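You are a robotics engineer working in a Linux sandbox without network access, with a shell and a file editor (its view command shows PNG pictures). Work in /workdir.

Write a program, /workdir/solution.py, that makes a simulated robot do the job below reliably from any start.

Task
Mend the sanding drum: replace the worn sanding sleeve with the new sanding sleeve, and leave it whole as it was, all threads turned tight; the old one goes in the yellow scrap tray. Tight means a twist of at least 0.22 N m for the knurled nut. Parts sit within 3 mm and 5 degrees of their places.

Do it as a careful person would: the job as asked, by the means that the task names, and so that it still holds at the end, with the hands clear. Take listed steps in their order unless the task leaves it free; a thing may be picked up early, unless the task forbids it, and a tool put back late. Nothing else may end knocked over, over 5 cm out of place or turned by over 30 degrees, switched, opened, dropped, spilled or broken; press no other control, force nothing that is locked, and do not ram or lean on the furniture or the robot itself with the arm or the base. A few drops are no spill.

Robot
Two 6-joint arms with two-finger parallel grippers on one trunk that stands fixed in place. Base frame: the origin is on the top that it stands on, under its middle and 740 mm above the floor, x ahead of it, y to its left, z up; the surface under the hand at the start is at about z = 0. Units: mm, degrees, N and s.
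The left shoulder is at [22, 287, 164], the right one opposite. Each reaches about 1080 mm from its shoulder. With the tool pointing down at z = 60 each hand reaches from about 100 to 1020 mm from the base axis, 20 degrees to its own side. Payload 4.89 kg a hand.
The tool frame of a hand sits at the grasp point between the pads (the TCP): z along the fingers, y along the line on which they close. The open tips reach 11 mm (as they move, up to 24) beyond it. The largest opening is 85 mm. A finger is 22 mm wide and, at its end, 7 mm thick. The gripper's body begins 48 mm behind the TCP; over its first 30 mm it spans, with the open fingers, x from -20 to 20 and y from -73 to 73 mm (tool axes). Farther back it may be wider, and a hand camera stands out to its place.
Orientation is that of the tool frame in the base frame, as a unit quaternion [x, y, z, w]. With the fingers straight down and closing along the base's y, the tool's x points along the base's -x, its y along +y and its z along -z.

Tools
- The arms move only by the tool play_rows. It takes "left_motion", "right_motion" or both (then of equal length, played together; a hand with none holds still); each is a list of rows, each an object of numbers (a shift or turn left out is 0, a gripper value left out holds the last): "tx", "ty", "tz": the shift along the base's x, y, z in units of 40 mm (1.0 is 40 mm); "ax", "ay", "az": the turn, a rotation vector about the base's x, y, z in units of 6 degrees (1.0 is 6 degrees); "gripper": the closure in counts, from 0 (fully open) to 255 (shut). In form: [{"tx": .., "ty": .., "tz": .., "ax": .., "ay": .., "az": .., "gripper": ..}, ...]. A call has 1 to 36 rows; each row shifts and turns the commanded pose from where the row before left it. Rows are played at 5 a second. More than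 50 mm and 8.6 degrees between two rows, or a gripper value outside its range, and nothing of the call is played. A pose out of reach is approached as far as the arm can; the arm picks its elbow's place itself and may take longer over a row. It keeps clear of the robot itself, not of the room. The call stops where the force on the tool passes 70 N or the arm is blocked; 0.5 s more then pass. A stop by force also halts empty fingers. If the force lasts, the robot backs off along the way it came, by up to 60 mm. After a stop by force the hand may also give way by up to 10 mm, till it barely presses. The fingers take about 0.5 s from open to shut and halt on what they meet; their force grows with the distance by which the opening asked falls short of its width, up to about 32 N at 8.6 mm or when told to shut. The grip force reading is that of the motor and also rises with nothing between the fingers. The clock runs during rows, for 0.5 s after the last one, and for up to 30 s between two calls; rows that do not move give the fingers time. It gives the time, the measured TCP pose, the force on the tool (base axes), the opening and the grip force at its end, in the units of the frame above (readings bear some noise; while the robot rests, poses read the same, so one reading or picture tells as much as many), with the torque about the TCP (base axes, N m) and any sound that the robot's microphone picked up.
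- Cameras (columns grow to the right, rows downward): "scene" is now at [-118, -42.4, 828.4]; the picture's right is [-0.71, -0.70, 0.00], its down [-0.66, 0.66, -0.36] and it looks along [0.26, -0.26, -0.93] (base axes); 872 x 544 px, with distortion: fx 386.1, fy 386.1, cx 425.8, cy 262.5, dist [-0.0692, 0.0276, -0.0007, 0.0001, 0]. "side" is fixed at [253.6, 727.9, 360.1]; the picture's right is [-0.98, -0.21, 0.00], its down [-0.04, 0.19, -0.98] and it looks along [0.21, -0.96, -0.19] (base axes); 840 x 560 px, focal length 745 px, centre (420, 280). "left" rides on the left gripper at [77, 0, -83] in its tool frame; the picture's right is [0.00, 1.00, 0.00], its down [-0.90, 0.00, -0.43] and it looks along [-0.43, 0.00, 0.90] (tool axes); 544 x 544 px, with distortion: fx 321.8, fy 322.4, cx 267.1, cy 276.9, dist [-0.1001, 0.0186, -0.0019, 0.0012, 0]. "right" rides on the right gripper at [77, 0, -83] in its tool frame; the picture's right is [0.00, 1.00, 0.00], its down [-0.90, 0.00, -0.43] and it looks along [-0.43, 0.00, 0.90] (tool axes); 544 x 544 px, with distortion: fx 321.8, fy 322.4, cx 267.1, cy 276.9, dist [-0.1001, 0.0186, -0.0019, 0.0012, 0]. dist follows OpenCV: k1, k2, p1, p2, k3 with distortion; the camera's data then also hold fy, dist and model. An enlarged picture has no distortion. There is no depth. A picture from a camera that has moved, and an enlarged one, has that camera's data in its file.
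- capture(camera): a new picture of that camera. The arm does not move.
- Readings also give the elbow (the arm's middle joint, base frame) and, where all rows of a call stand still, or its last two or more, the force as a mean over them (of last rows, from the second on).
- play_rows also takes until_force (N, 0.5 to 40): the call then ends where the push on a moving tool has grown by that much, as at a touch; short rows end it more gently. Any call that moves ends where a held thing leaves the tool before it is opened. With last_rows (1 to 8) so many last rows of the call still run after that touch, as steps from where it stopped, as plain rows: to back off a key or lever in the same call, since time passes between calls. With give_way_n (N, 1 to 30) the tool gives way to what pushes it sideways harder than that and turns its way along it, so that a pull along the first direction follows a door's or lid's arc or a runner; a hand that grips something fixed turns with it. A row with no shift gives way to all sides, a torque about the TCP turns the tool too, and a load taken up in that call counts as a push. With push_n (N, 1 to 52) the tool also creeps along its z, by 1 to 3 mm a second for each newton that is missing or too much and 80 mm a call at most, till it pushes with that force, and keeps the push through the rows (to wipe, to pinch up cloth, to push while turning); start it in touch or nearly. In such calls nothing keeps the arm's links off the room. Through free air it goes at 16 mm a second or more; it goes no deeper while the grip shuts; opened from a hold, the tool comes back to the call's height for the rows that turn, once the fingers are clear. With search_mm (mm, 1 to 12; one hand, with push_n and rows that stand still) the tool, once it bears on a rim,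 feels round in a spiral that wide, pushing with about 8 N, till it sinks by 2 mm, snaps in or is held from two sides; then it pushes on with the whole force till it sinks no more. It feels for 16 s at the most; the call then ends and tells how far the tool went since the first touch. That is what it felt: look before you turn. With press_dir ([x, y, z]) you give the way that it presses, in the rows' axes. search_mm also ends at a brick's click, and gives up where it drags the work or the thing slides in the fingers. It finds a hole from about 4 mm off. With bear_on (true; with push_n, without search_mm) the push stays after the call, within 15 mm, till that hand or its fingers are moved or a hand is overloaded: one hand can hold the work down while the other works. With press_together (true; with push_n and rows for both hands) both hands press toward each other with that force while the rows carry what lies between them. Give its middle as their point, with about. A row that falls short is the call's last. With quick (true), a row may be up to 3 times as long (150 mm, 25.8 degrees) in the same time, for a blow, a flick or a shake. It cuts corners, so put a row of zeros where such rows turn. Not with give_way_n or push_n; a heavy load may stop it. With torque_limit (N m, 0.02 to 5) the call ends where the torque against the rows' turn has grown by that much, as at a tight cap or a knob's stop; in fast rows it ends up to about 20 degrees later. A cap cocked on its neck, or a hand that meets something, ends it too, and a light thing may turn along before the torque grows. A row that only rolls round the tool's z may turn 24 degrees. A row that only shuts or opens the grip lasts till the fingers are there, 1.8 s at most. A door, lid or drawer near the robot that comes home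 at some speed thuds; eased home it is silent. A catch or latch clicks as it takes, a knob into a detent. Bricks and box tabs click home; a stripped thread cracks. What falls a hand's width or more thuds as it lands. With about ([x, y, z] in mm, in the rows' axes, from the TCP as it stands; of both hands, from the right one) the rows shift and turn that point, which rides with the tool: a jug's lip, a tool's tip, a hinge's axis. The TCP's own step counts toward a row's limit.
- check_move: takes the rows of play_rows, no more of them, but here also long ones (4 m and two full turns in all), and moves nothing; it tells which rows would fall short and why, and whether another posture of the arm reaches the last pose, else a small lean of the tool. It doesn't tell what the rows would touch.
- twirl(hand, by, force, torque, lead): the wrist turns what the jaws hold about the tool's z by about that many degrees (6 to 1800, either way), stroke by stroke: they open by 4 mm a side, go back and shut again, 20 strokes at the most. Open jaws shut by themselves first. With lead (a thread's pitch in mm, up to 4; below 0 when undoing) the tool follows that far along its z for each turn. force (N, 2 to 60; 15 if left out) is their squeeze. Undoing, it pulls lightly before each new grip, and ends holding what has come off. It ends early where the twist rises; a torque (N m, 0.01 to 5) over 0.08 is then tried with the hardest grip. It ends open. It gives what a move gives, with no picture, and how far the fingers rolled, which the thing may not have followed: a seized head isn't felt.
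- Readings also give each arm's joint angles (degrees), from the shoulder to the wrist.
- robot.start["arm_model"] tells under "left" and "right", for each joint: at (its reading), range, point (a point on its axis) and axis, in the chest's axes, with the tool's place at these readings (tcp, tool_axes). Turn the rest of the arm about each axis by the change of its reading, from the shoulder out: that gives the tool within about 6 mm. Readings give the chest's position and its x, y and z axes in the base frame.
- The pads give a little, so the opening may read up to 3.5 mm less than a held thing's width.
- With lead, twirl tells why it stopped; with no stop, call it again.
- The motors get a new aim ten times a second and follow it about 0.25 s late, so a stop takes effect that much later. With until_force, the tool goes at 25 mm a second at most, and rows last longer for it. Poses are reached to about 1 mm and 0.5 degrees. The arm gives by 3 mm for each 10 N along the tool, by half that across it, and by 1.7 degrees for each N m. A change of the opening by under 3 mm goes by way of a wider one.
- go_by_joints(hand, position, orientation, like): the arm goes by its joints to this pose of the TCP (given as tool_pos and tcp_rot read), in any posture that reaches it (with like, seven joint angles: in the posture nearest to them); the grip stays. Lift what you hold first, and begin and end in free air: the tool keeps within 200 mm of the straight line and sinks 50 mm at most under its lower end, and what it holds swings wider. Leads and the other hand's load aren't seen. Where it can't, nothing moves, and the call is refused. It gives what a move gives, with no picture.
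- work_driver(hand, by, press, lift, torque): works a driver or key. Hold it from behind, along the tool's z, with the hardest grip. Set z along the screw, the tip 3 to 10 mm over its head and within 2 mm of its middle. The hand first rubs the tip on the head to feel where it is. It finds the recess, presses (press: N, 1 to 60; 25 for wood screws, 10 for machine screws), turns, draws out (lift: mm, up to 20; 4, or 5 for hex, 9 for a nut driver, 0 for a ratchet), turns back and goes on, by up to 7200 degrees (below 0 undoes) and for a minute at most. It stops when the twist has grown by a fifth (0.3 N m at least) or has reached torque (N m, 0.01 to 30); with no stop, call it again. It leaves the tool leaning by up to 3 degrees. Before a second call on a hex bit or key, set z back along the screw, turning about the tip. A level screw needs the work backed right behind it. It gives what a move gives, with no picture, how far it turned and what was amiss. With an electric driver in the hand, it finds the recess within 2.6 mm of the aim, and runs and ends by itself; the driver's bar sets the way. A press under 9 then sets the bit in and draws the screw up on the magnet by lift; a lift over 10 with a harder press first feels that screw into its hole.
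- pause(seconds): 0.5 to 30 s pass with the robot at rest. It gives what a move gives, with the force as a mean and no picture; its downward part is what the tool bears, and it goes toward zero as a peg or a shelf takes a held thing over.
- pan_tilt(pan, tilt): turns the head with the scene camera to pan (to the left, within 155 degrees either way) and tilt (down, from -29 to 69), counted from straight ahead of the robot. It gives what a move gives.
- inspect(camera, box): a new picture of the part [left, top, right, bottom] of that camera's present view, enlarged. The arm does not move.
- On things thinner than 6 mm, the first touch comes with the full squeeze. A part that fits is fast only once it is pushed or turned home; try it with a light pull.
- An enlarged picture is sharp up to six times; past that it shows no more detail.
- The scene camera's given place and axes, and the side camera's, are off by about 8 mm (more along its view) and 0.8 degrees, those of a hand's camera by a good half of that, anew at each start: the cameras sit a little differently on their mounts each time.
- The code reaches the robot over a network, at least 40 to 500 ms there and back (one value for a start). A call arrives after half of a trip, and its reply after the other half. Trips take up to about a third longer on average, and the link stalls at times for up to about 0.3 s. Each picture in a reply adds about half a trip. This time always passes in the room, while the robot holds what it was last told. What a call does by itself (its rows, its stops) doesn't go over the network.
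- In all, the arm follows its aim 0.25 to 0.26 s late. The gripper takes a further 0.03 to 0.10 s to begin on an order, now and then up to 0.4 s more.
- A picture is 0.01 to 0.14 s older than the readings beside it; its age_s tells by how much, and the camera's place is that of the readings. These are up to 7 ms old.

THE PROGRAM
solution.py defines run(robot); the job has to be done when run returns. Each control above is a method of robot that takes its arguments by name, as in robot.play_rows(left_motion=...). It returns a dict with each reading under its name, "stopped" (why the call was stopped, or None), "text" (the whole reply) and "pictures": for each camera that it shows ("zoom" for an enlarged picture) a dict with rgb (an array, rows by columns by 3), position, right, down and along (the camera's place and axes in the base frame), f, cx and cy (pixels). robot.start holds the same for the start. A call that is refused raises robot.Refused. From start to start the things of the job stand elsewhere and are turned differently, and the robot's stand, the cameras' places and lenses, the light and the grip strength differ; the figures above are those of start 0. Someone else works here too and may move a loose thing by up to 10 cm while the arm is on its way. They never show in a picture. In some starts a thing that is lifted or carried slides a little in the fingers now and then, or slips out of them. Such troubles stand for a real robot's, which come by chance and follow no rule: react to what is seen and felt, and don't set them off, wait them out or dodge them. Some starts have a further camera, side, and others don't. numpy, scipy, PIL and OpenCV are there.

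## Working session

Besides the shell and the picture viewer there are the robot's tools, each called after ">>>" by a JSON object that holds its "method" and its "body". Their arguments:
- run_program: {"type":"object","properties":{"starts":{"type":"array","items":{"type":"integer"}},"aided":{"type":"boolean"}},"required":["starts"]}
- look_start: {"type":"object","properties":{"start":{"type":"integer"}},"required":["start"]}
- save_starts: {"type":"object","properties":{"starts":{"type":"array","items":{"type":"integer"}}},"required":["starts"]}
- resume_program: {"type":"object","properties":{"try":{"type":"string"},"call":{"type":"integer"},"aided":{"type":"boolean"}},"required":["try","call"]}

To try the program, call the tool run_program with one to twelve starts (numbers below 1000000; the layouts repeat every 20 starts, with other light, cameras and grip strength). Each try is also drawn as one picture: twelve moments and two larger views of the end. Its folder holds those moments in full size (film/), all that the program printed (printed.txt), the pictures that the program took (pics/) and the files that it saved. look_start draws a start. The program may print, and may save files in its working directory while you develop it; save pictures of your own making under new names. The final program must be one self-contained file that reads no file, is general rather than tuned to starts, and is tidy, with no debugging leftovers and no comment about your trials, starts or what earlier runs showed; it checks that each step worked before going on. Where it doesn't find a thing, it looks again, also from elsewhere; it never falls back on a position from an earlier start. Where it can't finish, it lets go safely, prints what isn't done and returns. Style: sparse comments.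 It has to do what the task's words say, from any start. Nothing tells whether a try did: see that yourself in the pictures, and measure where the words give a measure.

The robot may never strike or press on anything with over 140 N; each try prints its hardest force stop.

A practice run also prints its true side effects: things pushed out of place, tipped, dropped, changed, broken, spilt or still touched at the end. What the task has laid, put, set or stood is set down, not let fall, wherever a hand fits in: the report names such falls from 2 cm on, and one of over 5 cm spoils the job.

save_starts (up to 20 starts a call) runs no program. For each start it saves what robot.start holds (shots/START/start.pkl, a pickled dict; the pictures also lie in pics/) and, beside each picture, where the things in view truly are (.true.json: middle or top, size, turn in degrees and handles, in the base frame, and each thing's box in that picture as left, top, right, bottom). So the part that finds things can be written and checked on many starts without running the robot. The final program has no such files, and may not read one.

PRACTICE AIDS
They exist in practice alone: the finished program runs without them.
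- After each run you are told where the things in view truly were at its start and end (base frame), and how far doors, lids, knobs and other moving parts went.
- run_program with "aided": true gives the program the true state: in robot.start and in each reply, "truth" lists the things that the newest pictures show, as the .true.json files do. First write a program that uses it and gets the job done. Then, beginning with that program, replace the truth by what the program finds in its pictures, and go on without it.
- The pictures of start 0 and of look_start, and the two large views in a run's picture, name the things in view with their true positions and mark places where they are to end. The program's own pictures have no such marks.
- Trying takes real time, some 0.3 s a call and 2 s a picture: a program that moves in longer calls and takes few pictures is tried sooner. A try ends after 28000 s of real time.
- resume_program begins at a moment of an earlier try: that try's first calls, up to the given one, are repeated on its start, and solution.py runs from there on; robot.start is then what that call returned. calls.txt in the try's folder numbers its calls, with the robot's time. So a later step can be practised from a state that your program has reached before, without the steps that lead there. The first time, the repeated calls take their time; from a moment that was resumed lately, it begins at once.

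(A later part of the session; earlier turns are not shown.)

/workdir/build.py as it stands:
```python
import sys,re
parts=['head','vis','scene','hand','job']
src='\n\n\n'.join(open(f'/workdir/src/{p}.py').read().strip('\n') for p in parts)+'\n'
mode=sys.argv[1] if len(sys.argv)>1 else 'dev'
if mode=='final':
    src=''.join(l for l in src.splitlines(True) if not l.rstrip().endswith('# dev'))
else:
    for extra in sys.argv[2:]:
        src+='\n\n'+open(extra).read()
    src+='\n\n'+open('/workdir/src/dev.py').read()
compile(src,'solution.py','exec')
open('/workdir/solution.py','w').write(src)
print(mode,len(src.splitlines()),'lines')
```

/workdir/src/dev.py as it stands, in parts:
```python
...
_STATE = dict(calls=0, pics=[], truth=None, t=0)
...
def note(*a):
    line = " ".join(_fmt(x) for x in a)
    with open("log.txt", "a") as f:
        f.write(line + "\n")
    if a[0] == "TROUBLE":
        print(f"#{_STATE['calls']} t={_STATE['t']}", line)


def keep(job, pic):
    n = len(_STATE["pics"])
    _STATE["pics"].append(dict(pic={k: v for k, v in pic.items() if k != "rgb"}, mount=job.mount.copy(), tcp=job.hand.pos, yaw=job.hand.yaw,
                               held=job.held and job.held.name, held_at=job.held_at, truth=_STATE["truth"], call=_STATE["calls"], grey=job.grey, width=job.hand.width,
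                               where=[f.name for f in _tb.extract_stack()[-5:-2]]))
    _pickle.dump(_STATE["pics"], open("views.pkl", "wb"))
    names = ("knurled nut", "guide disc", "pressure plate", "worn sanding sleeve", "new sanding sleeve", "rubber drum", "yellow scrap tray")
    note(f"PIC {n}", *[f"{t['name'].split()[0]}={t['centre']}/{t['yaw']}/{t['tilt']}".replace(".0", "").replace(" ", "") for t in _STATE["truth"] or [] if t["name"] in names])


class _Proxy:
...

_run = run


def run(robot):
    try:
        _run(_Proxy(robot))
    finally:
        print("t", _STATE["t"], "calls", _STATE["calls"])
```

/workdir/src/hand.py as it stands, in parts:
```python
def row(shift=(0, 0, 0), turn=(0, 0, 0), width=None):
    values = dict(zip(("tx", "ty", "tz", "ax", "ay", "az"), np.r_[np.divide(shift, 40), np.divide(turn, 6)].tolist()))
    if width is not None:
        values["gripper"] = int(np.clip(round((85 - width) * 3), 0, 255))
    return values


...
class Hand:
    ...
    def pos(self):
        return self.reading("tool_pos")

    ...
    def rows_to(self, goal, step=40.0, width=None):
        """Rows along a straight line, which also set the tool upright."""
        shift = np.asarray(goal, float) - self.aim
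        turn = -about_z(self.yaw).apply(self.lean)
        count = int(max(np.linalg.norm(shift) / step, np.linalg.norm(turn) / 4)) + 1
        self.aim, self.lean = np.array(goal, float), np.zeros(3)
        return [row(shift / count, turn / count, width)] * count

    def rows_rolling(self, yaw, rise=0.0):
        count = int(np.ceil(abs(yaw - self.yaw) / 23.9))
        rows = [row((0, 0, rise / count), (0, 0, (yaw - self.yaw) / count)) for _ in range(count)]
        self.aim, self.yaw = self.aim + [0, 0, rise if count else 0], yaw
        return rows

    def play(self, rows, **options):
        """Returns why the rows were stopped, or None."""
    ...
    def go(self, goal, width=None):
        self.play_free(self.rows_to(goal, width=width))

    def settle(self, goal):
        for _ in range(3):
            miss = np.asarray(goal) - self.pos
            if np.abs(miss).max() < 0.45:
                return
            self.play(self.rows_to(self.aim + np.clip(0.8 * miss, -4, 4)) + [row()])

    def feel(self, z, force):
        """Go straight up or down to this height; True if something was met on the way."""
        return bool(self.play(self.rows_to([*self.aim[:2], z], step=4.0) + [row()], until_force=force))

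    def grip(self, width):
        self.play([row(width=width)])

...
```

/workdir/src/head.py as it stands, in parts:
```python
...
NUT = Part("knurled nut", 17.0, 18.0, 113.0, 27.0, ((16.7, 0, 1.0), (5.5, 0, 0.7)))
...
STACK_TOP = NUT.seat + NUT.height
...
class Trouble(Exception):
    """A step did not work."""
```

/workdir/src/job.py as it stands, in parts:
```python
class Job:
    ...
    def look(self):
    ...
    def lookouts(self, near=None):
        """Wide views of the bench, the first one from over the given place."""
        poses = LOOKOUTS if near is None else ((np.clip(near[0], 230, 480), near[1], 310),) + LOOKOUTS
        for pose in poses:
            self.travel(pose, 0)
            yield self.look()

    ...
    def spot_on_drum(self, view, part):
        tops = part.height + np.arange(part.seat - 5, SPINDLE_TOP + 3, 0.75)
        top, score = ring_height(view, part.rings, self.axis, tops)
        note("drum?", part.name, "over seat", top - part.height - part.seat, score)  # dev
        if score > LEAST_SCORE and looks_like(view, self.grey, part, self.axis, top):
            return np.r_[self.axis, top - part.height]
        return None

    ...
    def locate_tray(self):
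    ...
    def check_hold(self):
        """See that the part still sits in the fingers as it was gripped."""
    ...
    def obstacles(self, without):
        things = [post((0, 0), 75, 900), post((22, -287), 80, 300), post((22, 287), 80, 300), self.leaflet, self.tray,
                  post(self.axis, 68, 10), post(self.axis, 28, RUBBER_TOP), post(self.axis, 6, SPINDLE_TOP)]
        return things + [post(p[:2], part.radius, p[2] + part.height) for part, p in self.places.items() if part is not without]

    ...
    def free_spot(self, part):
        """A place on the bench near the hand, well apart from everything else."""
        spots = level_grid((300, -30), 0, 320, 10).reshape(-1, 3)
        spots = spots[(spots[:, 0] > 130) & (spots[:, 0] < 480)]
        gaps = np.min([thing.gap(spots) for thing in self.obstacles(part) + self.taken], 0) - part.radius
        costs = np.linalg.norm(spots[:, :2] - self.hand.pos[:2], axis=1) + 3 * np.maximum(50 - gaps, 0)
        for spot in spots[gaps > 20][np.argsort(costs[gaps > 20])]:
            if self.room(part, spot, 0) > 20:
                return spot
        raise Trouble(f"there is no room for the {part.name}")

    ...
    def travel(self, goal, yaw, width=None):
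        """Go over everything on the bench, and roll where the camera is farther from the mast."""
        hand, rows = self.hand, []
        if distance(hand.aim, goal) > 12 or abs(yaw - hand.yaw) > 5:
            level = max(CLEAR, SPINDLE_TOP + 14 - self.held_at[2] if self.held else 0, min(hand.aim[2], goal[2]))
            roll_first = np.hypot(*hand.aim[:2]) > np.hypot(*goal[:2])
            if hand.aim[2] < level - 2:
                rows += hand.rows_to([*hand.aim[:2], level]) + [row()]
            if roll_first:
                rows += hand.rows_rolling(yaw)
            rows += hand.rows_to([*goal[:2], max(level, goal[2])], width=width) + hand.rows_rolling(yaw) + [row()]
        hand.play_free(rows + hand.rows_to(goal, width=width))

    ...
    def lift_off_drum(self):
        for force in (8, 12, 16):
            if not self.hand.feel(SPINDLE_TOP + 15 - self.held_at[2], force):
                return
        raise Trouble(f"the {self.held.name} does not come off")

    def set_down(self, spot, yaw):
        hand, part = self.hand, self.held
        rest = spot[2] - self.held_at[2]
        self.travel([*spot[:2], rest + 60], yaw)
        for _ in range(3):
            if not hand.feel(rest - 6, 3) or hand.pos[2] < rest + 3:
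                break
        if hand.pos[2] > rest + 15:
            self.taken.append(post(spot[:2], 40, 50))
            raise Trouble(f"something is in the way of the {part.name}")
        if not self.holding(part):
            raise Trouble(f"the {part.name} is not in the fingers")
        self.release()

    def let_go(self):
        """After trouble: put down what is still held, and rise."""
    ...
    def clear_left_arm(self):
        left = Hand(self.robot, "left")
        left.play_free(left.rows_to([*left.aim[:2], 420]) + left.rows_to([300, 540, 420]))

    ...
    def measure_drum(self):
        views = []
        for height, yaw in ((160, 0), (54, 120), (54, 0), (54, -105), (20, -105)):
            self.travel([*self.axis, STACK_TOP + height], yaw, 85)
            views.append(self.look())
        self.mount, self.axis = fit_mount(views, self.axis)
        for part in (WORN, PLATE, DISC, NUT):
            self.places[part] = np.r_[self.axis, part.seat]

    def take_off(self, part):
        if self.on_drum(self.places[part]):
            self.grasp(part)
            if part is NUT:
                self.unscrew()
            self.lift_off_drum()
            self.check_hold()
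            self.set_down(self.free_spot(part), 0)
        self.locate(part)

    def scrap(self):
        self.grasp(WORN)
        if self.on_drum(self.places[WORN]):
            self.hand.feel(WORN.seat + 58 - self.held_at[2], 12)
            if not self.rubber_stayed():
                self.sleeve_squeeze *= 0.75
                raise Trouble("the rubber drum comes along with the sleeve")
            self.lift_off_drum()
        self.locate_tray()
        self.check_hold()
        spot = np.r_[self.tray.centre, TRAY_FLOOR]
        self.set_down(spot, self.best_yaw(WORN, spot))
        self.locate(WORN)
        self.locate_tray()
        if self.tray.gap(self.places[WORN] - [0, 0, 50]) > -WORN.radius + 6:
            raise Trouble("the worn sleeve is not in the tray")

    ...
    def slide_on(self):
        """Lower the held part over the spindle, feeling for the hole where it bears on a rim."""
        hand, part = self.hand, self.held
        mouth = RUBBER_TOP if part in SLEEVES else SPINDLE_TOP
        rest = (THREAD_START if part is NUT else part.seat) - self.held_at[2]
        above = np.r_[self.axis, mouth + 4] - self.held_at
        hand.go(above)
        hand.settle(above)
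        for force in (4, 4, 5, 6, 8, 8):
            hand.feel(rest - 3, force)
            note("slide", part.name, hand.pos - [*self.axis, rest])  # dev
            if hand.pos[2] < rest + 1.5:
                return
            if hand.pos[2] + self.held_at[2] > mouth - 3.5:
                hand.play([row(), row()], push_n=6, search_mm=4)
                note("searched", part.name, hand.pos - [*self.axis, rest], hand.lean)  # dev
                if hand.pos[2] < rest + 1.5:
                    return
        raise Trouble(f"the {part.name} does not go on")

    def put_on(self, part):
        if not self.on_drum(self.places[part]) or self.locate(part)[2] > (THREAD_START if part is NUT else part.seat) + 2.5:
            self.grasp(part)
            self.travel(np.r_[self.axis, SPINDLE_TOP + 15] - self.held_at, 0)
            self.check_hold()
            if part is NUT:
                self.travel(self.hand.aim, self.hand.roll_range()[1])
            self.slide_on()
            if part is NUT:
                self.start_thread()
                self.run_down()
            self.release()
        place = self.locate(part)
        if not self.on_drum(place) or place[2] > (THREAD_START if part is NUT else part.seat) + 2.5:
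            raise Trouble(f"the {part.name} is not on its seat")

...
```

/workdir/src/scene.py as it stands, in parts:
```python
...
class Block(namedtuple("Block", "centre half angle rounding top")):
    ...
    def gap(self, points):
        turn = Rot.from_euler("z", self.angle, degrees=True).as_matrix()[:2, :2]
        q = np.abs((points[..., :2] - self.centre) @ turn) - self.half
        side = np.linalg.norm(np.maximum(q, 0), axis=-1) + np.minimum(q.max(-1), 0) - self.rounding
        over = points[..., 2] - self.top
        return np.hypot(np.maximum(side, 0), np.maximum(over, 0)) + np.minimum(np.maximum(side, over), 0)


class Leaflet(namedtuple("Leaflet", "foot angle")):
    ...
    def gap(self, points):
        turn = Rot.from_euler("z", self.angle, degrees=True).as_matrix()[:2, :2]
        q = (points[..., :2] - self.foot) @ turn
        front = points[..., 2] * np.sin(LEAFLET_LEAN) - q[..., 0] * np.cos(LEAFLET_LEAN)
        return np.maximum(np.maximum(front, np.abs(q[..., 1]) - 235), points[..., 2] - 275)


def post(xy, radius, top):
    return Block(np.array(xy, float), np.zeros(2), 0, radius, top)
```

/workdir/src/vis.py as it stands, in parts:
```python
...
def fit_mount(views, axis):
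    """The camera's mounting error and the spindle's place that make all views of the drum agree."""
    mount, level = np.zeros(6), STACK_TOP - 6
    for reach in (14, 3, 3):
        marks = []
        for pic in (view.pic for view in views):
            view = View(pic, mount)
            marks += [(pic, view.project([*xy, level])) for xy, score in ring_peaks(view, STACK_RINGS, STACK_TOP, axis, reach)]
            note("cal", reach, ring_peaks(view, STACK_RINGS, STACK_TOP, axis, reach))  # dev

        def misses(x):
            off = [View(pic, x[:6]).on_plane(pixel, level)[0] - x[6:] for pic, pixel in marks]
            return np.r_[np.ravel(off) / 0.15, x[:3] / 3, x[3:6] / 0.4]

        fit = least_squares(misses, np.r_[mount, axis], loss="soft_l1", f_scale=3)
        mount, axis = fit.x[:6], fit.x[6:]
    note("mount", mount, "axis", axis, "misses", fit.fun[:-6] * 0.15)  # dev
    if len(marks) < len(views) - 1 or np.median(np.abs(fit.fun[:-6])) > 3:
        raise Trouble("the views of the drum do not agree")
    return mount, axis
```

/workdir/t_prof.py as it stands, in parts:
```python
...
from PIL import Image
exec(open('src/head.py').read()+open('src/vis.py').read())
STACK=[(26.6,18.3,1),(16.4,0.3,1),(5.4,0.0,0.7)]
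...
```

```bash
cd /workdir && python3 - <<'E'
s=open('src/job.py').read()
def rep(a,b,cnt=1):
    global s
    assert s.count(a)>=1,a
    s=s.replace(a,b) if cnt==0 else s.replace(a,b,cnt)
rep("left.rows_to([300, 540, 420])","left.rows_to([450, 340, 420])")
rep("((np.clip(near[0], 230, 480), near[1], 310),)","((np.clip(near[0], 230, 430), np.clip(near[1], -350, 180), 330),)")
rep("post((22, 287), 80, 300)","post((22, 287), 150, 300)")
rep("(spots[:, 0] < 480)]","(spots[:, 0] < self.leaflet.foot[0] - 30) & (spots[:, 1] < 230)]")
rep('''        for height, yaw in ((160, 0), (54, 120), (54, 0), (54, -105), (20, -105)):
            self.travel([*self.axis, STACK_TOP + height], yaw, 85)
''','''        for offset, yaw in (((0, 0, 160), 0), ((10, 45, 54), 0), ((10, -45, 54), 0), ((0, 0, 54), 120),
                            ((0, 0, 54), 0), ((0, 0, 54), -105), ((0, 0, 15), -105)):
            self.travel(np.r_[self.axis, STACK_TOP] + offset, yaw, 85)
''')
rep('''            roll_first =''','''            while self.leaflet and self.leaflet.gap(np.linspace([*hand.aim[:2], level - 48], [*goal[:2], level - 48])).min() < 70:
                level += 20
            roll_first =''')
rep('''            return np.r_[self.axis, top - part.height]''','''            under = top - part.height
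            return np.r_[self.axis, part.seat if abs(under - part.seat) < (1.5 if part is NUT else 2.5) else under]''')
rep('''            self.lift_off_drum()
            self.check_hold()
''','''            self.lift_off_drum()
            self.look()  # dev
''')
rep('''        self.locate_tray()
        self.check_hold()
''','''        self.locate_tray()
''')
a=s.index("        for force in (4, 4, 5, 6, 8, 8):"); b=s.index("    def put_on")
s=s[:a]+'''        for _ in range(3):
            hand.feel(rest - 4, 4)
            note("slide", part.name, hand.pos - [*self.axis, rest])  # dev
            if hand.pos[2] > rest + 2:
                hand.play([row(), row()], push_n=7, search_mm=4)
                note("searched", part.name, hand.pos - [*self.axis, rest], hand.lean)  # dev
            if hand.pos[2] < rest + (2 if part is NUT else 4):
                return
        raise Trouble(f"the {part.name} does not go on")

'''+s[b:]
rep('''        if hand.pos[2] > rest + 15:
            self.taken''','''        self.look()  # dev
        if hand.pos[2] > rest + 15:
            self.taken''')
open('src/job.py','w').write(s)
s=open('src/vis.py').read()
rep(', loss="soft_l1", f_scale=3','')
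open('src/vis.py','w').write(s)
s=open('src/hand.py').read()
rep('''        for _ in range(3):
            miss = np.asarray(goal) - self.pos
            if np.abs(miss).max() < 0.45:''','''        for _ in range(3):
            miss = np.asarray(goal) - self.pos
            if np.abs(miss).max() < 0.55:''')
open('src/hand.py','w').write(s)
s=open('src/dev.py').read()
s=s.replace('''        _run(_Proxy(robot))
''','''        _run(_Proxy(robot))
        if "truth" in robot.start and _STATE.get("job") and _STATE["job"].places.get(NUT, [0, 0, 0])[2] == NUT.seat and _STATE["step"] == "take the hand away":
            _torque_test(_STATE["job"])
''').replace('''    n = len(_STATE["pics"])
''','''    n = len(_STATE["pics"])
    _STATE["job"] = job
''').replace('''    if a[0] == "TROUBLE":''','''    if a[0] == "STEP":
        _STATE["step"] = a[1]
    if a[0] == "TROUBLE":''').replace('''_run = run
''','''def _torque_test(job):
    R, robot = job.hand, job.robot
    R.go([*job.axis, 190], width=52); R.go([*job.axis, 141]); R.settle([*job.axis, 140]); R.grip(0)
    yaw = lambda: [t for t in robot.capture(camera="right")["truth"] if t["name"] == "knurled nut"][0]["yaw"]
    out = [yaw()]
    for k in range(6):
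        R.play(R.rows_rolling(R.yaw - 1.5) + [row()] * 2)
        mz = robot.pause(seconds=0.6)["right_moment"][2]
        out.append((mz, yaw()))
        if abs(mz) > 0.55:
            break
    note("TORQUE", out)
    R.grip(55); R.go([*job.axis, 300])


_run = run
''')
open('src/dev.py','w').write(s)
E
python3 build.py dev
```

```text
dev 895 lines
```

>>> {"method": "run_program", "body": {"starts": [20,21,22,23,24,25,26,27,28,29,30,31], "aided": true}}

```text
start 20: the program ran to its end; ended at 177 s after 85 calls; force stops 0; side effects: drum plate is still touched; picture: runs/016_start20/film.png
truly, at the start (base frame, mm): new sanding sleeve middle [213.0, -61.0, 25.0], turned 165.0 degrees; pressure plate middle [250.0, 32.0, 97.0], turned -90.0 degrees; guide disc middle [250.0, 32.0, 107.0], turned -90.0 degrees; knurled nut middle [250.0, 32.0, 122.0], turned -90.0 degrees; worn sanding sleeve middle [250.0, 32.0, 67.0], turned -90.0 degrees; drum scrap top [270.0, -268.0, 4.0], turned -90.0 degrees; leaflet middle [441.0, -12.0, 133.0], turned -91.0 degrees
truly, at the end (base frame, mm): rubber drum middle [250.0, 32.0, 67.0], turned -90.0 degrees; new sanding sleeve middle [213.0, -61.0, 25.0], turned 165.0 degrees; pressure plate middle [153.0, -105.0, 153.0], turned -90.0 degrees; guide disc middle [280.0, -100.0, 6.0], turned -90.0 degrees; knurled nut middle [280.0, 160.0, 9.0], turned -157.0 degrees; worn sanding sleeve middle [250.0, 32.0, 67.0], turned -90.0 degrees; drum scrap top [270.0, -268.0, 4.0], turned -90.0 degrees; yellow scrap tray middle [270.0, -268.0, 15.0], turned -90.0 degrees; leaflet middle [441.0, -12.0, 133.0], turned -91.0 degrees
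#81 t=171.1 TROUBLE take_off the arm did not get there (stopped in row 9 (right hand): the arm was blocked (forearm on something outside); the commanded pose is now the measured one)
The hand could not be taken away: the arm did not get there (stopped in row 4 (right hand): the arm was blocked (forearm on something outside); the commanded pose is now the measured one).
Stopped: the arm did not get there (stopped in row 4 (right hand): the arm was blocked; the commanded pose is now the measured one). Not done: take off the pressure plate, put the worn sleeve in the tray, put on the new sleeve, put on the pressure plate, put on the guide disc, put on the knurled nut, tighten the nut, take the hand away.
t 176.8 calls 85

start 21: the program ran to its end; ended at 493 s after 245 calls; force stops 0; side effects: none; picture: runs/016_start21/film.png
truly, at the start (base frame, mm): new sanding sleeve middle [351.0, -24.0, 25.0], turned 33.0 degrees; pressure plate middle [350.0, 82.0, 97.0], turned -90.0 degrees; guide disc middle [350.0, 82.0, 107.0], turned -90.0 degrees; knurled nut middle [350.0, 82.0, 122.0], turned -90.0 degrees; worn sanding sleeve middle [350.0, 82.0, 67.0], turned -90.0 degrees; drum scrap top [370.0, -218.0, 4.0], turned -90.0 degrees; leaflet middle [570.0, 149.0, 133.0], turned -85.0 degrees; yellow scrap tray middle [370.0, -218.0, 15.0], turned -90.0 degrees
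truly, at the end (base frame, mm): new sanding sleeve middle [350.0, 82.0, 67.0], turned -44.0 degrees; pressure plate middle [350.0, 82.0, 96.0], turned -90.0 degrees; guide disc middle [350.0, 82.0, 107.0], turned -75.0 degrees; knurled nut middle [350.0, 82.0, 122.0], turned 31.0 degrees; worn sanding sleeve middle [369.0, -219.0, 29.0], turned -90.0 degrees; drum scrap top [370.0, -218.0, 4.0], turned -90.0 degrees; leaflet middle [570.0, 149.0, 133.0], turned -85.0 degrees; yellow scrap tray middle [370.0, -218.0, 15.0], turned -90.0 degrees
#133 t=262.2 TROUBLE put_on the new sleeve is not on its seat
The new sleeve is on the drum, the nut is tight and the worn sleeve is in the tray.
t 492.9 calls 245

start 22: the program ran to its end; ended at 454 s after 237 calls; force stops 0; side effects: none; picture: runs/016_start22/film.png
truly, at the start (base frame, mm): new sanding sleeve middle [390.0, -116.0, 25.0], turned -114.0 degrees; pressure plate middle [350.0, 32.0, 97.0], turned -90.0 degrees; guide disc middle [350.0, 32.0, 107.0], turned -90.0 degrees; knurled nut middle [350.0, 32.0, 122.0], turned -90.0 degrees; worn sanding sleeve middle [350.0, 32.0, 67.0], turned -90.0 degrees; drum scrap top [370.0, -268.0, 4.0], turned -90.0 degrees; leaflet middle [577.0, -2.0, 133.0], turned -88.0 degrees; yellow scrap tray middle [370.0, -268.0, 15.0], turned -90.0 degrees
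truly, at the end (base frame, mm): new sanding sleeve middle [350.0, 32.0, 67.0], turned -115.0 degrees; pressure plate middle [350.0, 32.0, 96.0], turned -90.0 degrees; guide disc middle [350.0, 32.0, 107.0], turned -90.0 degrees; knurled nut middle [350.0, 32.0, 122.0], turned 34.0 degrees; worn sanding sleeve middle [368.0, -269.0, 29.0], turned -90.0 degrees; drum scrap top [370.0, -268.0, 4.0], turned -90.0 degrees; leaflet middle [577.0, -2.0, 133.0], turned -88.0 degrees; yellow scrap tray middle [370.0, -268.0, 15.0], turned -90.0 degrees
The new sleeve is on the drum, the nut is tight and the worn sleeve is in the tray.
t 453.6 calls 237

start 23: the program ran to its end; ended at 559 s after 248 calls; force stops 0; side effects: none; picture: runs/016_start23/film.png
truly, at the start (base frame, mm): new sanding sleeve middle [418.0, -66.0, 25.0], turned 157.0 degrees; pressure plate middle [350.0, 32.0, 97.0], turned -90.0 degrees; guide disc middle [350.0, 32.0, 107.0], turned -90.0 degrees; knurled nut middle [350.0, 32.0, 122.0], turned -90.0 degrees; worn sanding sleeve middle [350.0, 32.0, 67.0], turned -90.0 degrees; drum scrap top [332.0, -208.0, 4.0], turned 122.0 degrees; leaflet middle [591.0, 79.0, 133.0], turned -92.0 degrees; yellow scrap tray middle [332.0, -208.0, 15.0], turned 122.0 degrees
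truly, at the end (base frame, mm): new sanding sleeve middle [350.0, 32.0, 67.0], turned 171.0 degrees; pressure plate middle [350.0, 32.0, 96.0], turned -143.0 degrees; guide disc middle [350.0, 32.0, 107.0], turned -90.0 degrees; knurled nut middle [350.0, 32.0, 122.0], turned 36.0 degrees; worn sanding sleeve middle [331.0, -209.0, 29.0], turned -90.0 degrees; drum scrap top [332.0, -208.0, 4.0], turned 122.0 degrees; leaflet middle [591.0, 79.0, 133.0], turned -92.0 degrees; yellow scrap tray middle [332.0, -208.0, 15.0], turned 122.0 degrees
#135 t=303.8 TROUBLE put_on the pressure plate is not between the fingers
The new sleeve is on the drum, the nut is tight and the worn sleeve is in the tray.
t 558.4 calls 248

start 24: the program ran to its end; ended at 474 s after 226 calls; force stops 0; side effects: none; picture: runs/016_start24/film.png
truly, at the start (base frame, mm): new sanding sleeve middle [241.0, -184.0, 25.0], turned 172.0 degrees; pressure plate middle [350.0, -18.0, 97.0], turned -90.0 degrees; guide disc middle [350.0, -18.0, 107.0], turned -90.0 degrees; knurled nut middle [350.0, -18.0, 122.0], turned -90.0 degrees; worn sanding sleeve middle [350.0, -18.0, 67.0], turned -90.0 degrees; drum scrap top [370.0, -318.0, 4.0], turned -90.0 degrees; leaflet middle [578.0, 49.0, 133.0], turned -88.0 degrees; yellow scrap tray middle [370.0, -318.0, 15.0], turned -90.0 degrees
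truly, at the end (base frame, mm): new sanding sleeve middle [349.0, -18.0, 67.0], turned 171.0 degrees; pressure plate middle [350.0, -18.0, 96.0], turned -90.0 degrees; guide disc middle [350.0, -18.0, 107.0], turned -89.0 degrees; knurled nut middle [350.0, -18.0, 122.0], turned 36.0 degrees; worn sanding sleeve middle [368.0, -319.0, 29.0], turned -90.0 degrees; drum scrap top [370.0, -318.0, 4.0], turned -90.0 degrees; leaflet middle [578.0, 49.0, 133.0], turned -88.0 degrees; yellow scrap tray middle [370.0, -318.0, 15.0], turned -90.0 degrees
The new sleeve is on the drum, the nut is tight and the worn sleeve is in the tray.
t 473.8 calls 226

start 25: the program ran to its end; ended at 494 s after 258 calls; force stops 0; side effects: none; picture: runs/016_start25/film.png
truly, at the start (base frame, mm): new sanding sleeve middle [357.0, -66.0, 25.0], turned 127.0 degrees; pressure plate middle [300.0, 82.0, 97.0], turned -90.0 degrees; guide disc middle [300.0, 82.0, 107.0], turned -90.0 degrees; knurled nut middle [300.0, 82.0, 122.0], turned -90.0 degrees; worn sanding sleeve middle [300.0, 82.0, 67.0], turned -90.0 degrees; drum scrap top [320.0, -218.0, 4.0], turned -90.0 degrees; leaflet middle [561.0, 157.0, 133.0], turned -89.0 degrees; yellow scrap tray middle [320.0, -218.0, 15.0], turned -90.0 degrees
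truly, at the end (base frame, mm): new sanding sleeve middle [300.0, 82.0, 67.0], turned 127.0 degrees; pressure plate middle [300.0, 82.0, 96.0], turned -75.0 degrees; guide disc middle [300.0, 82.0, 107.0], turned -90.0 degrees; knurled nut middle [300.0, 82.0, 122.0], turned 30.0 degrees; worn sanding sleeve middle [320.0, -219.0, 29.0], turned -90.0 degrees; drum scrap top [320.0, -218.0, 4.0], turned -90.0 degrees; leaflet middle [561.0, 157.0, 133.0], turned -89.0 degrees; yellow scrap tray middle [320.0, -218.0, 15.0], turned -90.0 degrees
#125 t=232.2 TROUBLE put_on the new sleeve is not on its seat
#150 t=282.6 TROUBLE put_on the new sleeve is not on its seat
The new sleeve is on the drum, the nut is tight and the worn sleeve is in the tray.
t 494.2 calls 258

start 26: the program ran to its end; ended at 168 s after 88 calls; force stops 0; side effects: drum plate is still touched; picture: runs/016_start26/film.png
truly, at the start (base frame, mm): new sanding sleeve middle [306.0, -83.0, 25.0], turned -76.0 degrees; pressure plate middle [300.0, 82.0, 97.0], turned -90.0 degrees; guide disc middle [300.0, 82.0, 107.0], turned -90.0 degrees; knurled nut middle [300.0, 82.0, 122.0], turned -90.0 degrees; worn sanding sleeve middle [300.0, 82.0, 67.0], turned -90.0 degrees; drum scrap top [320.0, -218.0, 4.0], turned -90.0 degrees; leaflet middle [492.0, 118.0, 133.0], turned -90.0 degrees; yellow scrap tray middle [320.0, -218.0, 15.0], turned -90.0 degrees
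truly, at the end (base frame, mm): rubber drum middle [300.0, 82.0, 67.0], turned -90.0 degrees; new sanding sleeve middle [306.0, -83.0, 25.0], turned -76.0 degrees; pressure plate middle [203.0, -74.0, 153.0], turned -90.0 degrees; guide disc middle [310.0, 220.0, 6.0], turned -90.0 degrees; knurled nut middle [210.0, -20.0, 9.0], turned -157.0 degrees; worn sanding sleeve middle [300.0, 82.0, 67.0], turned -90.0 degrees; drum scrap top [320.0, -218.0, 4.0], turned -90.0 degrees; yellow scrap tray middle [320.0, -218.0, 15.0], turned -90.0 degrees; leaflet middle [492.0, 118.0, 133.0], turned -90.0 degrees
#84 t=163.4 TROUBLE take_off the arm did not get there (stopped in row 9 (right hand): the arm was blocked (forearm on something outside); the commanded pose is now the measured one)
The hand could not be taken away: the arm did not get there (stopped in row 2 (right hand): the arm was blocked (forearm on something outside); the commanded pose is now the measured one).
Stopped: the arm did not get there (stopped in row 5 (right hand): the arm was blocked (forearm on something outside); the commanded pose is now the measured one). Not done: take off the pressure plate, put the worn sleeve in the tray, put on the new sleeve, put on the pressure plate, put on the guide disc, put on the knurled nut, tighten the nut, take the hand away.
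t 167.6 calls 88

start 27: the program ran to its end; ended at 171 s after 85 calls; force stops 0; side effects: drum plate is still touched; picture: runs/016_start27/film.png
truly, at the start (base frame, mm): new sanding sleeve middle [191.0, -25.0, 25.0], turned -59.0 degrees; pressure plate middle [300.0, 82.0, 97.0], turned -90.0 degrees; guide disc middle [300.0, 82.0, 107.0], turned -90.0 degrees; knurled nut middle [300.0, 82.0, 122.0], turned -90.0 degrees; worn sanding sleeve middle [300.0, 82.0, 67.0], turned -90.0 degrees; drum scrap top [332.0, -117.0, 4.0], turned 111.0 degrees; leaflet middle [551.0, 97.0, 133.0], turned -89.0 degrees; yellow scrap tray middle [332.0, -117.0, 15.0], turned 111.0 degrees
truly, at the end (base frame, mm): rubber drum middle [300.0, 82.0, 67.0], turned -90.0 degrees; new sanding sleeve middle [191.0, -25.0, 25.0], turned -59.0 degrees; pressure plate middle [222.0, -78.0, 151.0], turned -90.0 degrees; guide disc middle [391.0, 170.0, 6.0], turned -90.0 degrees; knurled nut middle [340.0, 210.0, 9.0], turned -164.0 degrees; worn sanding sleeve middle [300.0, 82.0, 67.0], turned -90.0 degrees; drum scrap top [332.0, -117.0, 4.0], turned 111.0 degrees; yellow scrap tray middle [332.0, -117.0, 15.0], turned 111.0 degrees; leaflet middle [551.0, 97.0, 133.0], turned -89.0 degrees
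#81 t=165.0 TROUBLE take_off the arm did not get there (stopped in row 9 (right hand): the arm was blocked (forearm on something outside); the commanded pose is now the measured one)
The hand could not be taken away: the arm did not get there (stopped in row 2 (right hand): the arm was blocked; the commanded pose is now the measured one).
Stopped: the arm did not get there (stopped in row 4 (right hand): the arm was blocked (forearm on something outside); the commanded pose is now the measured one). Not done: take off the pressure plate, put the worn sleeve in the tray, put on the new sleeve, put on the pressure plate, put on the guide disc, put on the knurled nut, tighten the nut, take the hand away.
t 171.0 calls 85

start 28: the program ran to its end; ended at 234 s after 103 calls; force stops 0; side effects: drum plate is still touched; picture: runs/016_start28/film.png
truly, at the start (base frame, mm): new sanding sleeve middle [188.0, -118.0, 25.0], turned 101.0 degrees; pressure plate middle [200.0, 32.0, 97.0], turned -90.0 degrees; guide disc middle [200.0, 32.0, 107.0], turned -90.0 degrees; knurled nut middle [200.0, 32.0, 122.0], turned -90.0 degrees; worn sanding sleeve middle [200.0, 32.0, 67.0], turned -90.0 degrees; drum scrap top [220.0, -268.0, 4.0], turned -90.0 degrees; leaflet middle [437.0, 140.0, 133.0], turned -96.0 degrees; yellow scrap tray middle [220.0, -268.0, 15.0], turned -90.0 degrees
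truly, at the end (base frame, mm): rubber drum middle [200.0, 32.0, 67.0], turned -90.0 degrees; new sanding sleeve middle [188.0, -118.0, 25.0], turned 101.0 degrees; pressure plate middle [200.0, 32.0, 147.0], turned -90.0 degrees; guide disc middle [260.0, -89.0, 6.0], turned -90.0 degrees; knurled nut middle [274.0, 151.0, 9.0], turned 124.0 degrees; worn sanding sleeve middle [200.0, 32.0, 67.0], turned -90.0 degrees; leaflet middle [458.0, 129.0, 133.0], turned -92.0 degrees; yellow scrap tray middle [220.0, -268.0, 15.0], turned -90.0 degrees
#48 t=120.3 TROUBLE take_off the part slipped out of the fingers
#101 t=230.6 TROUBLE take_off there is no room for the pressure plate
The hand could not be taken away: there is no room for the pressure plate.
Stopped: there is no room for the pressure plate. Not done: take off the pressure plate, put the worn sleeve in the tray, put on the new sleeve, put on the pressure plate, put on the guide disc, put on the knurled nut, tighten the nut, take the hand away.
t 234.0 calls 103

start 29: the program ran to its end; ended at 524 s after 265 calls; force stops 0; side effects: none; picture: runs/016_start29/film.png
truly, at the start (base frame, mm): new sanding sleeve middle [378.0, 153.0, 25.0], turned 62.0 degrees; pressure plate middle [350.0, 32.0, 97.0], turned -90.0 degrees; guide disc middle [350.0, 32.0, 107.0], turned -90.0 degrees; knurled nut middle [350.0, 32.0, 122.0], turned -90.0 degrees; worn sanding sleeve middle [350.0, 32.0, 67.0], turned -90.0 degrees; drum scrap top [259.0, -161.0, 4.0], turned -108.0 degrees; leaflet middle [592.0, 33.0, 133.0], turned -85.0 degrees; yellow scrap tray middle [259.0, -161.0, 15.0], turned -108.0 degrees
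truly, at the end (base frame, mm): new sanding sleeve middle [350.0, 32.0, 67.0], turned 45.0 degrees; pressure plate middle [350.0, 32.0, 96.0], turned -97.0 degrees; guide disc middle [350.0, 32.0, 107.0], turned -90.0 degrees; knurled nut middle [350.0, 32.0, 122.0], turned 49.0 degrees; worn sanding sleeve middle [261.0, -161.0, 29.0], turned -97.0 degrees; drum scrap top [259.0, -161.0, 4.0], turned -108.0 degrees; leaflet middle [592.0, 33.0, 133.0], turned -85.0 degrees; yellow scrap tray middle [259.0, -161.0, 15.0], turned -108.0 degrees
#83 t=168.4 TROUBLE take_off the part slipped out of the fingers
#193 t=374.0 TROUBLE put_on the part slipped out of the fingers
The new sleeve is on the drum, the nut is tight and the worn sleeve is in the tray.
t 524.3 calls 265

start 30: the program ran to its end; ended at 186 s after 86 calls; force stops 0; side effects: drum plate is still touched; picture: runs/016_start30/film.png
truly, at the start (base frame, mm): new sanding sleeve middle [290.0, -48.0, 25.0], turned 66.0 degrees; pressure plate middle [300.0, 82.0, 97.0], turned -90.0 degrees; guide disc middle [300.0, 82.0, 107.0], turned -90.0 degrees; knurled nut middle [300.0, 82.0, 122.0], turned -90.0 degrees; worn sanding sleeve middle [300.0, 82.0, 67.0], turned -90.0 degrees; drum scrap top [320.0, -218.0, 4.0], turned -90.0 degrees; leaflet middle [503.0, 177.0, 133.0], turned -89.0 degrees; yellow scrap tray middle [320.0, -218.0, 15.0], turned -90.0 degrees
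truly, at the end (base frame, mm): rubber drum middle [300.0, 82.0, 67.0], turned -90.0 degrees; new sanding sleeve middle [290.0, -48.0, 25.0], turned 66.0 degrees; pressure plate middle [198.0, -55.0, 153.0], turned -90.0 degrees; guide disc middle [209.0, -10.0, 6.0], turned -90.0 degrees; knurled nut middle [301.0, 220.0, 9.0], turned -156.0 degrees; worn sanding sleeve middle [300.0, 82.0, 67.0], turned -90.0 degrees; drum scrap top [320.0, -218.0, 4.0], turned -90.0 degrees; yellow scrap tray middle [320.0, -218.0, 15.0], turned -90.0 degrees; leaflet middle [503.0, 177.0, 133.0], turned -89.0 degrees
#82 t=178.7 TROUBLE take_off the arm did not get there (stopped in row 9 (right hand): the arm was blocked (forearm on something outside); the commanded pose is now the measured one)
The hand could not be taken away: the arm did not get there (stopped in row 4 (right hand): the arm was blocked (forearm on something outside); the commanded pose is now the measured one).
Stopped: the arm did not get there (stopped in row 5 (right hand): the arm was blocked (forearm on something outside); the commanded pose is now the measured one). Not done: take off the pressure plate, put the worn sleeve in the tray, put on the new sleeve, put on the pressure plate, put on the guide disc, put on the knurled nut, tighten the nut, take the hand away.
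t 185.7 calls 86

start 31: the program ran to its end; ended at 243 s after 135 calls; force stops 0; side effects: none; picture: runs/016_start31/film.png
truly, at the start (base frame, mm): new sanding sleeve middle [185.0, 50.0, 25.0], turned -125.0 degrees; pressure plate middle [300.0, 82.0, 97.0], turned -90.0 degrees; guide disc middle [300.0, 82.0, 107.0], turned -90.0 degrees; knurled nut middle [300.0, 82.0, 122.0], turned -90.0 degrees; worn sanding sleeve middle [300.0, 82.0, 67.0], turned -90.0 degrees; drum scrap top [320.0, -218.0, 4.0], turned -90.0 degrees; leaflet middle [541.0, 114.0, 133.0], turned -96.0 degrees; yellow scrap tray middle [320.0, -218.0, 15.0], turned -90.0 degrees
truly, at the end (base frame, mm): rubber drum middle [300.0, 82.0, 67.0], turned -91.0 degrees; new sanding sleeve middle [185.0, 50.0, 25.0], turned -125.0 degrees; pressure plate middle [338.0, -50.0, 5.0], turned -90.0 degrees; guide disc middle [241.0, -51.0, 6.0], turned -90.0 degrees; knurled nut middle [371.0, 201.0, 9.0], turned -165.0 degrees; worn sanding sleeve middle [320.0, -218.0, 29.0], turned -90.0 degrees; drum scrap top [320.0, -218.0, 4.0], turned -90.0 degrees; yellow scrap tray middle [320.0, -218.0, 15.0], turned -90.0 degrees; leaflet middle [541.0, 114.0, 133.0], turned -96.0 degrees
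#115 t=222.0 TROUBLE put_on the arm did not get there (stopped in row 7 (right hand): the arm was blocked; the commanded pose is now the measured one)
#119 t=226.2 TROUBLE put_on the arm did not get there (stopped in row 3 (right hand): the arm was blocked; the commanded pose is now the measured one)
#123 t=230.3 TROUBLE put_on the arm did not get there (stopped in row 3 (right hand): the arm was blocked (forearm on something outside); the commanded pose is now the measured one)
#127 t=234.6 TROUBLE put_on the arm did not get there (stopped in row 3 (right hand): the arm was blocked (forearm on something outside); the commanded pose is now the measured one)
#131 t=238.8 TROUBLE put_on the arm did not get there (stopped in row 3 (right hand): the arm was blocked; the commanded pose is now the measured one)
Stopped: the arm did not get there (stopped in row 3 (right hand): the arm was blocked; the commanded pose is now the measured one). Not done: put on the new sleeve, put on the pressure plate, put on the guide disc, put on the knurled nut, tighten the nut, take the hand away.
t 243.2 calls 135
```

```bash
cd /workdir; ls; wc -l src/*.py; cat build.py; ls runs | tail -20
```

```text
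build.py
devlib.py
exp.py
lib.py
mont.py
pics
runs
shots
solution.py
src
start0
t_cal.py
t_cal2.py
t_hold.py
t_off.py
t_over.py
t_prof.py
t_rad.py
v
   83 src/dev.py
  108 src/hand.py
   41 src/head.py
  420 src/job.py
  120 src/scene.py
  113 src/vis.py
  885 total
import sys,re
parts=['head','vis','scene','hand','job']
src='\n\n\n'.join(open(f'/workdir/src/{p}.py').read().strip('\n') for p in parts)+'\n'
mode=sys.argv[1] if len(sys.argv)>1 else 'dev'
if mode=='final':
    src=''.join(l for l in src.splitlines(True) if not l.rstrip().endswith('# dev'))
else:
    for extra in sys.argv[2:]:
        src+='\n\n'+open(extra).read()
    src+='\n\n'+open('/workdir/src/dev.py').read()
compile(src,'solution.py','exec')
open('/workdir/solution.py','w').write(src)
print(mode,len(src.splitlines()),'lines')
011_start7
011_start8
011_start9
012_start28
012_start37
013_start28
014_start28
015_start37
016_start20
016_start21
016_start22
016_start23
016_start24
016_start25
016_start26
016_start27
016_start28
016_start29
016_start30
016_start31
```

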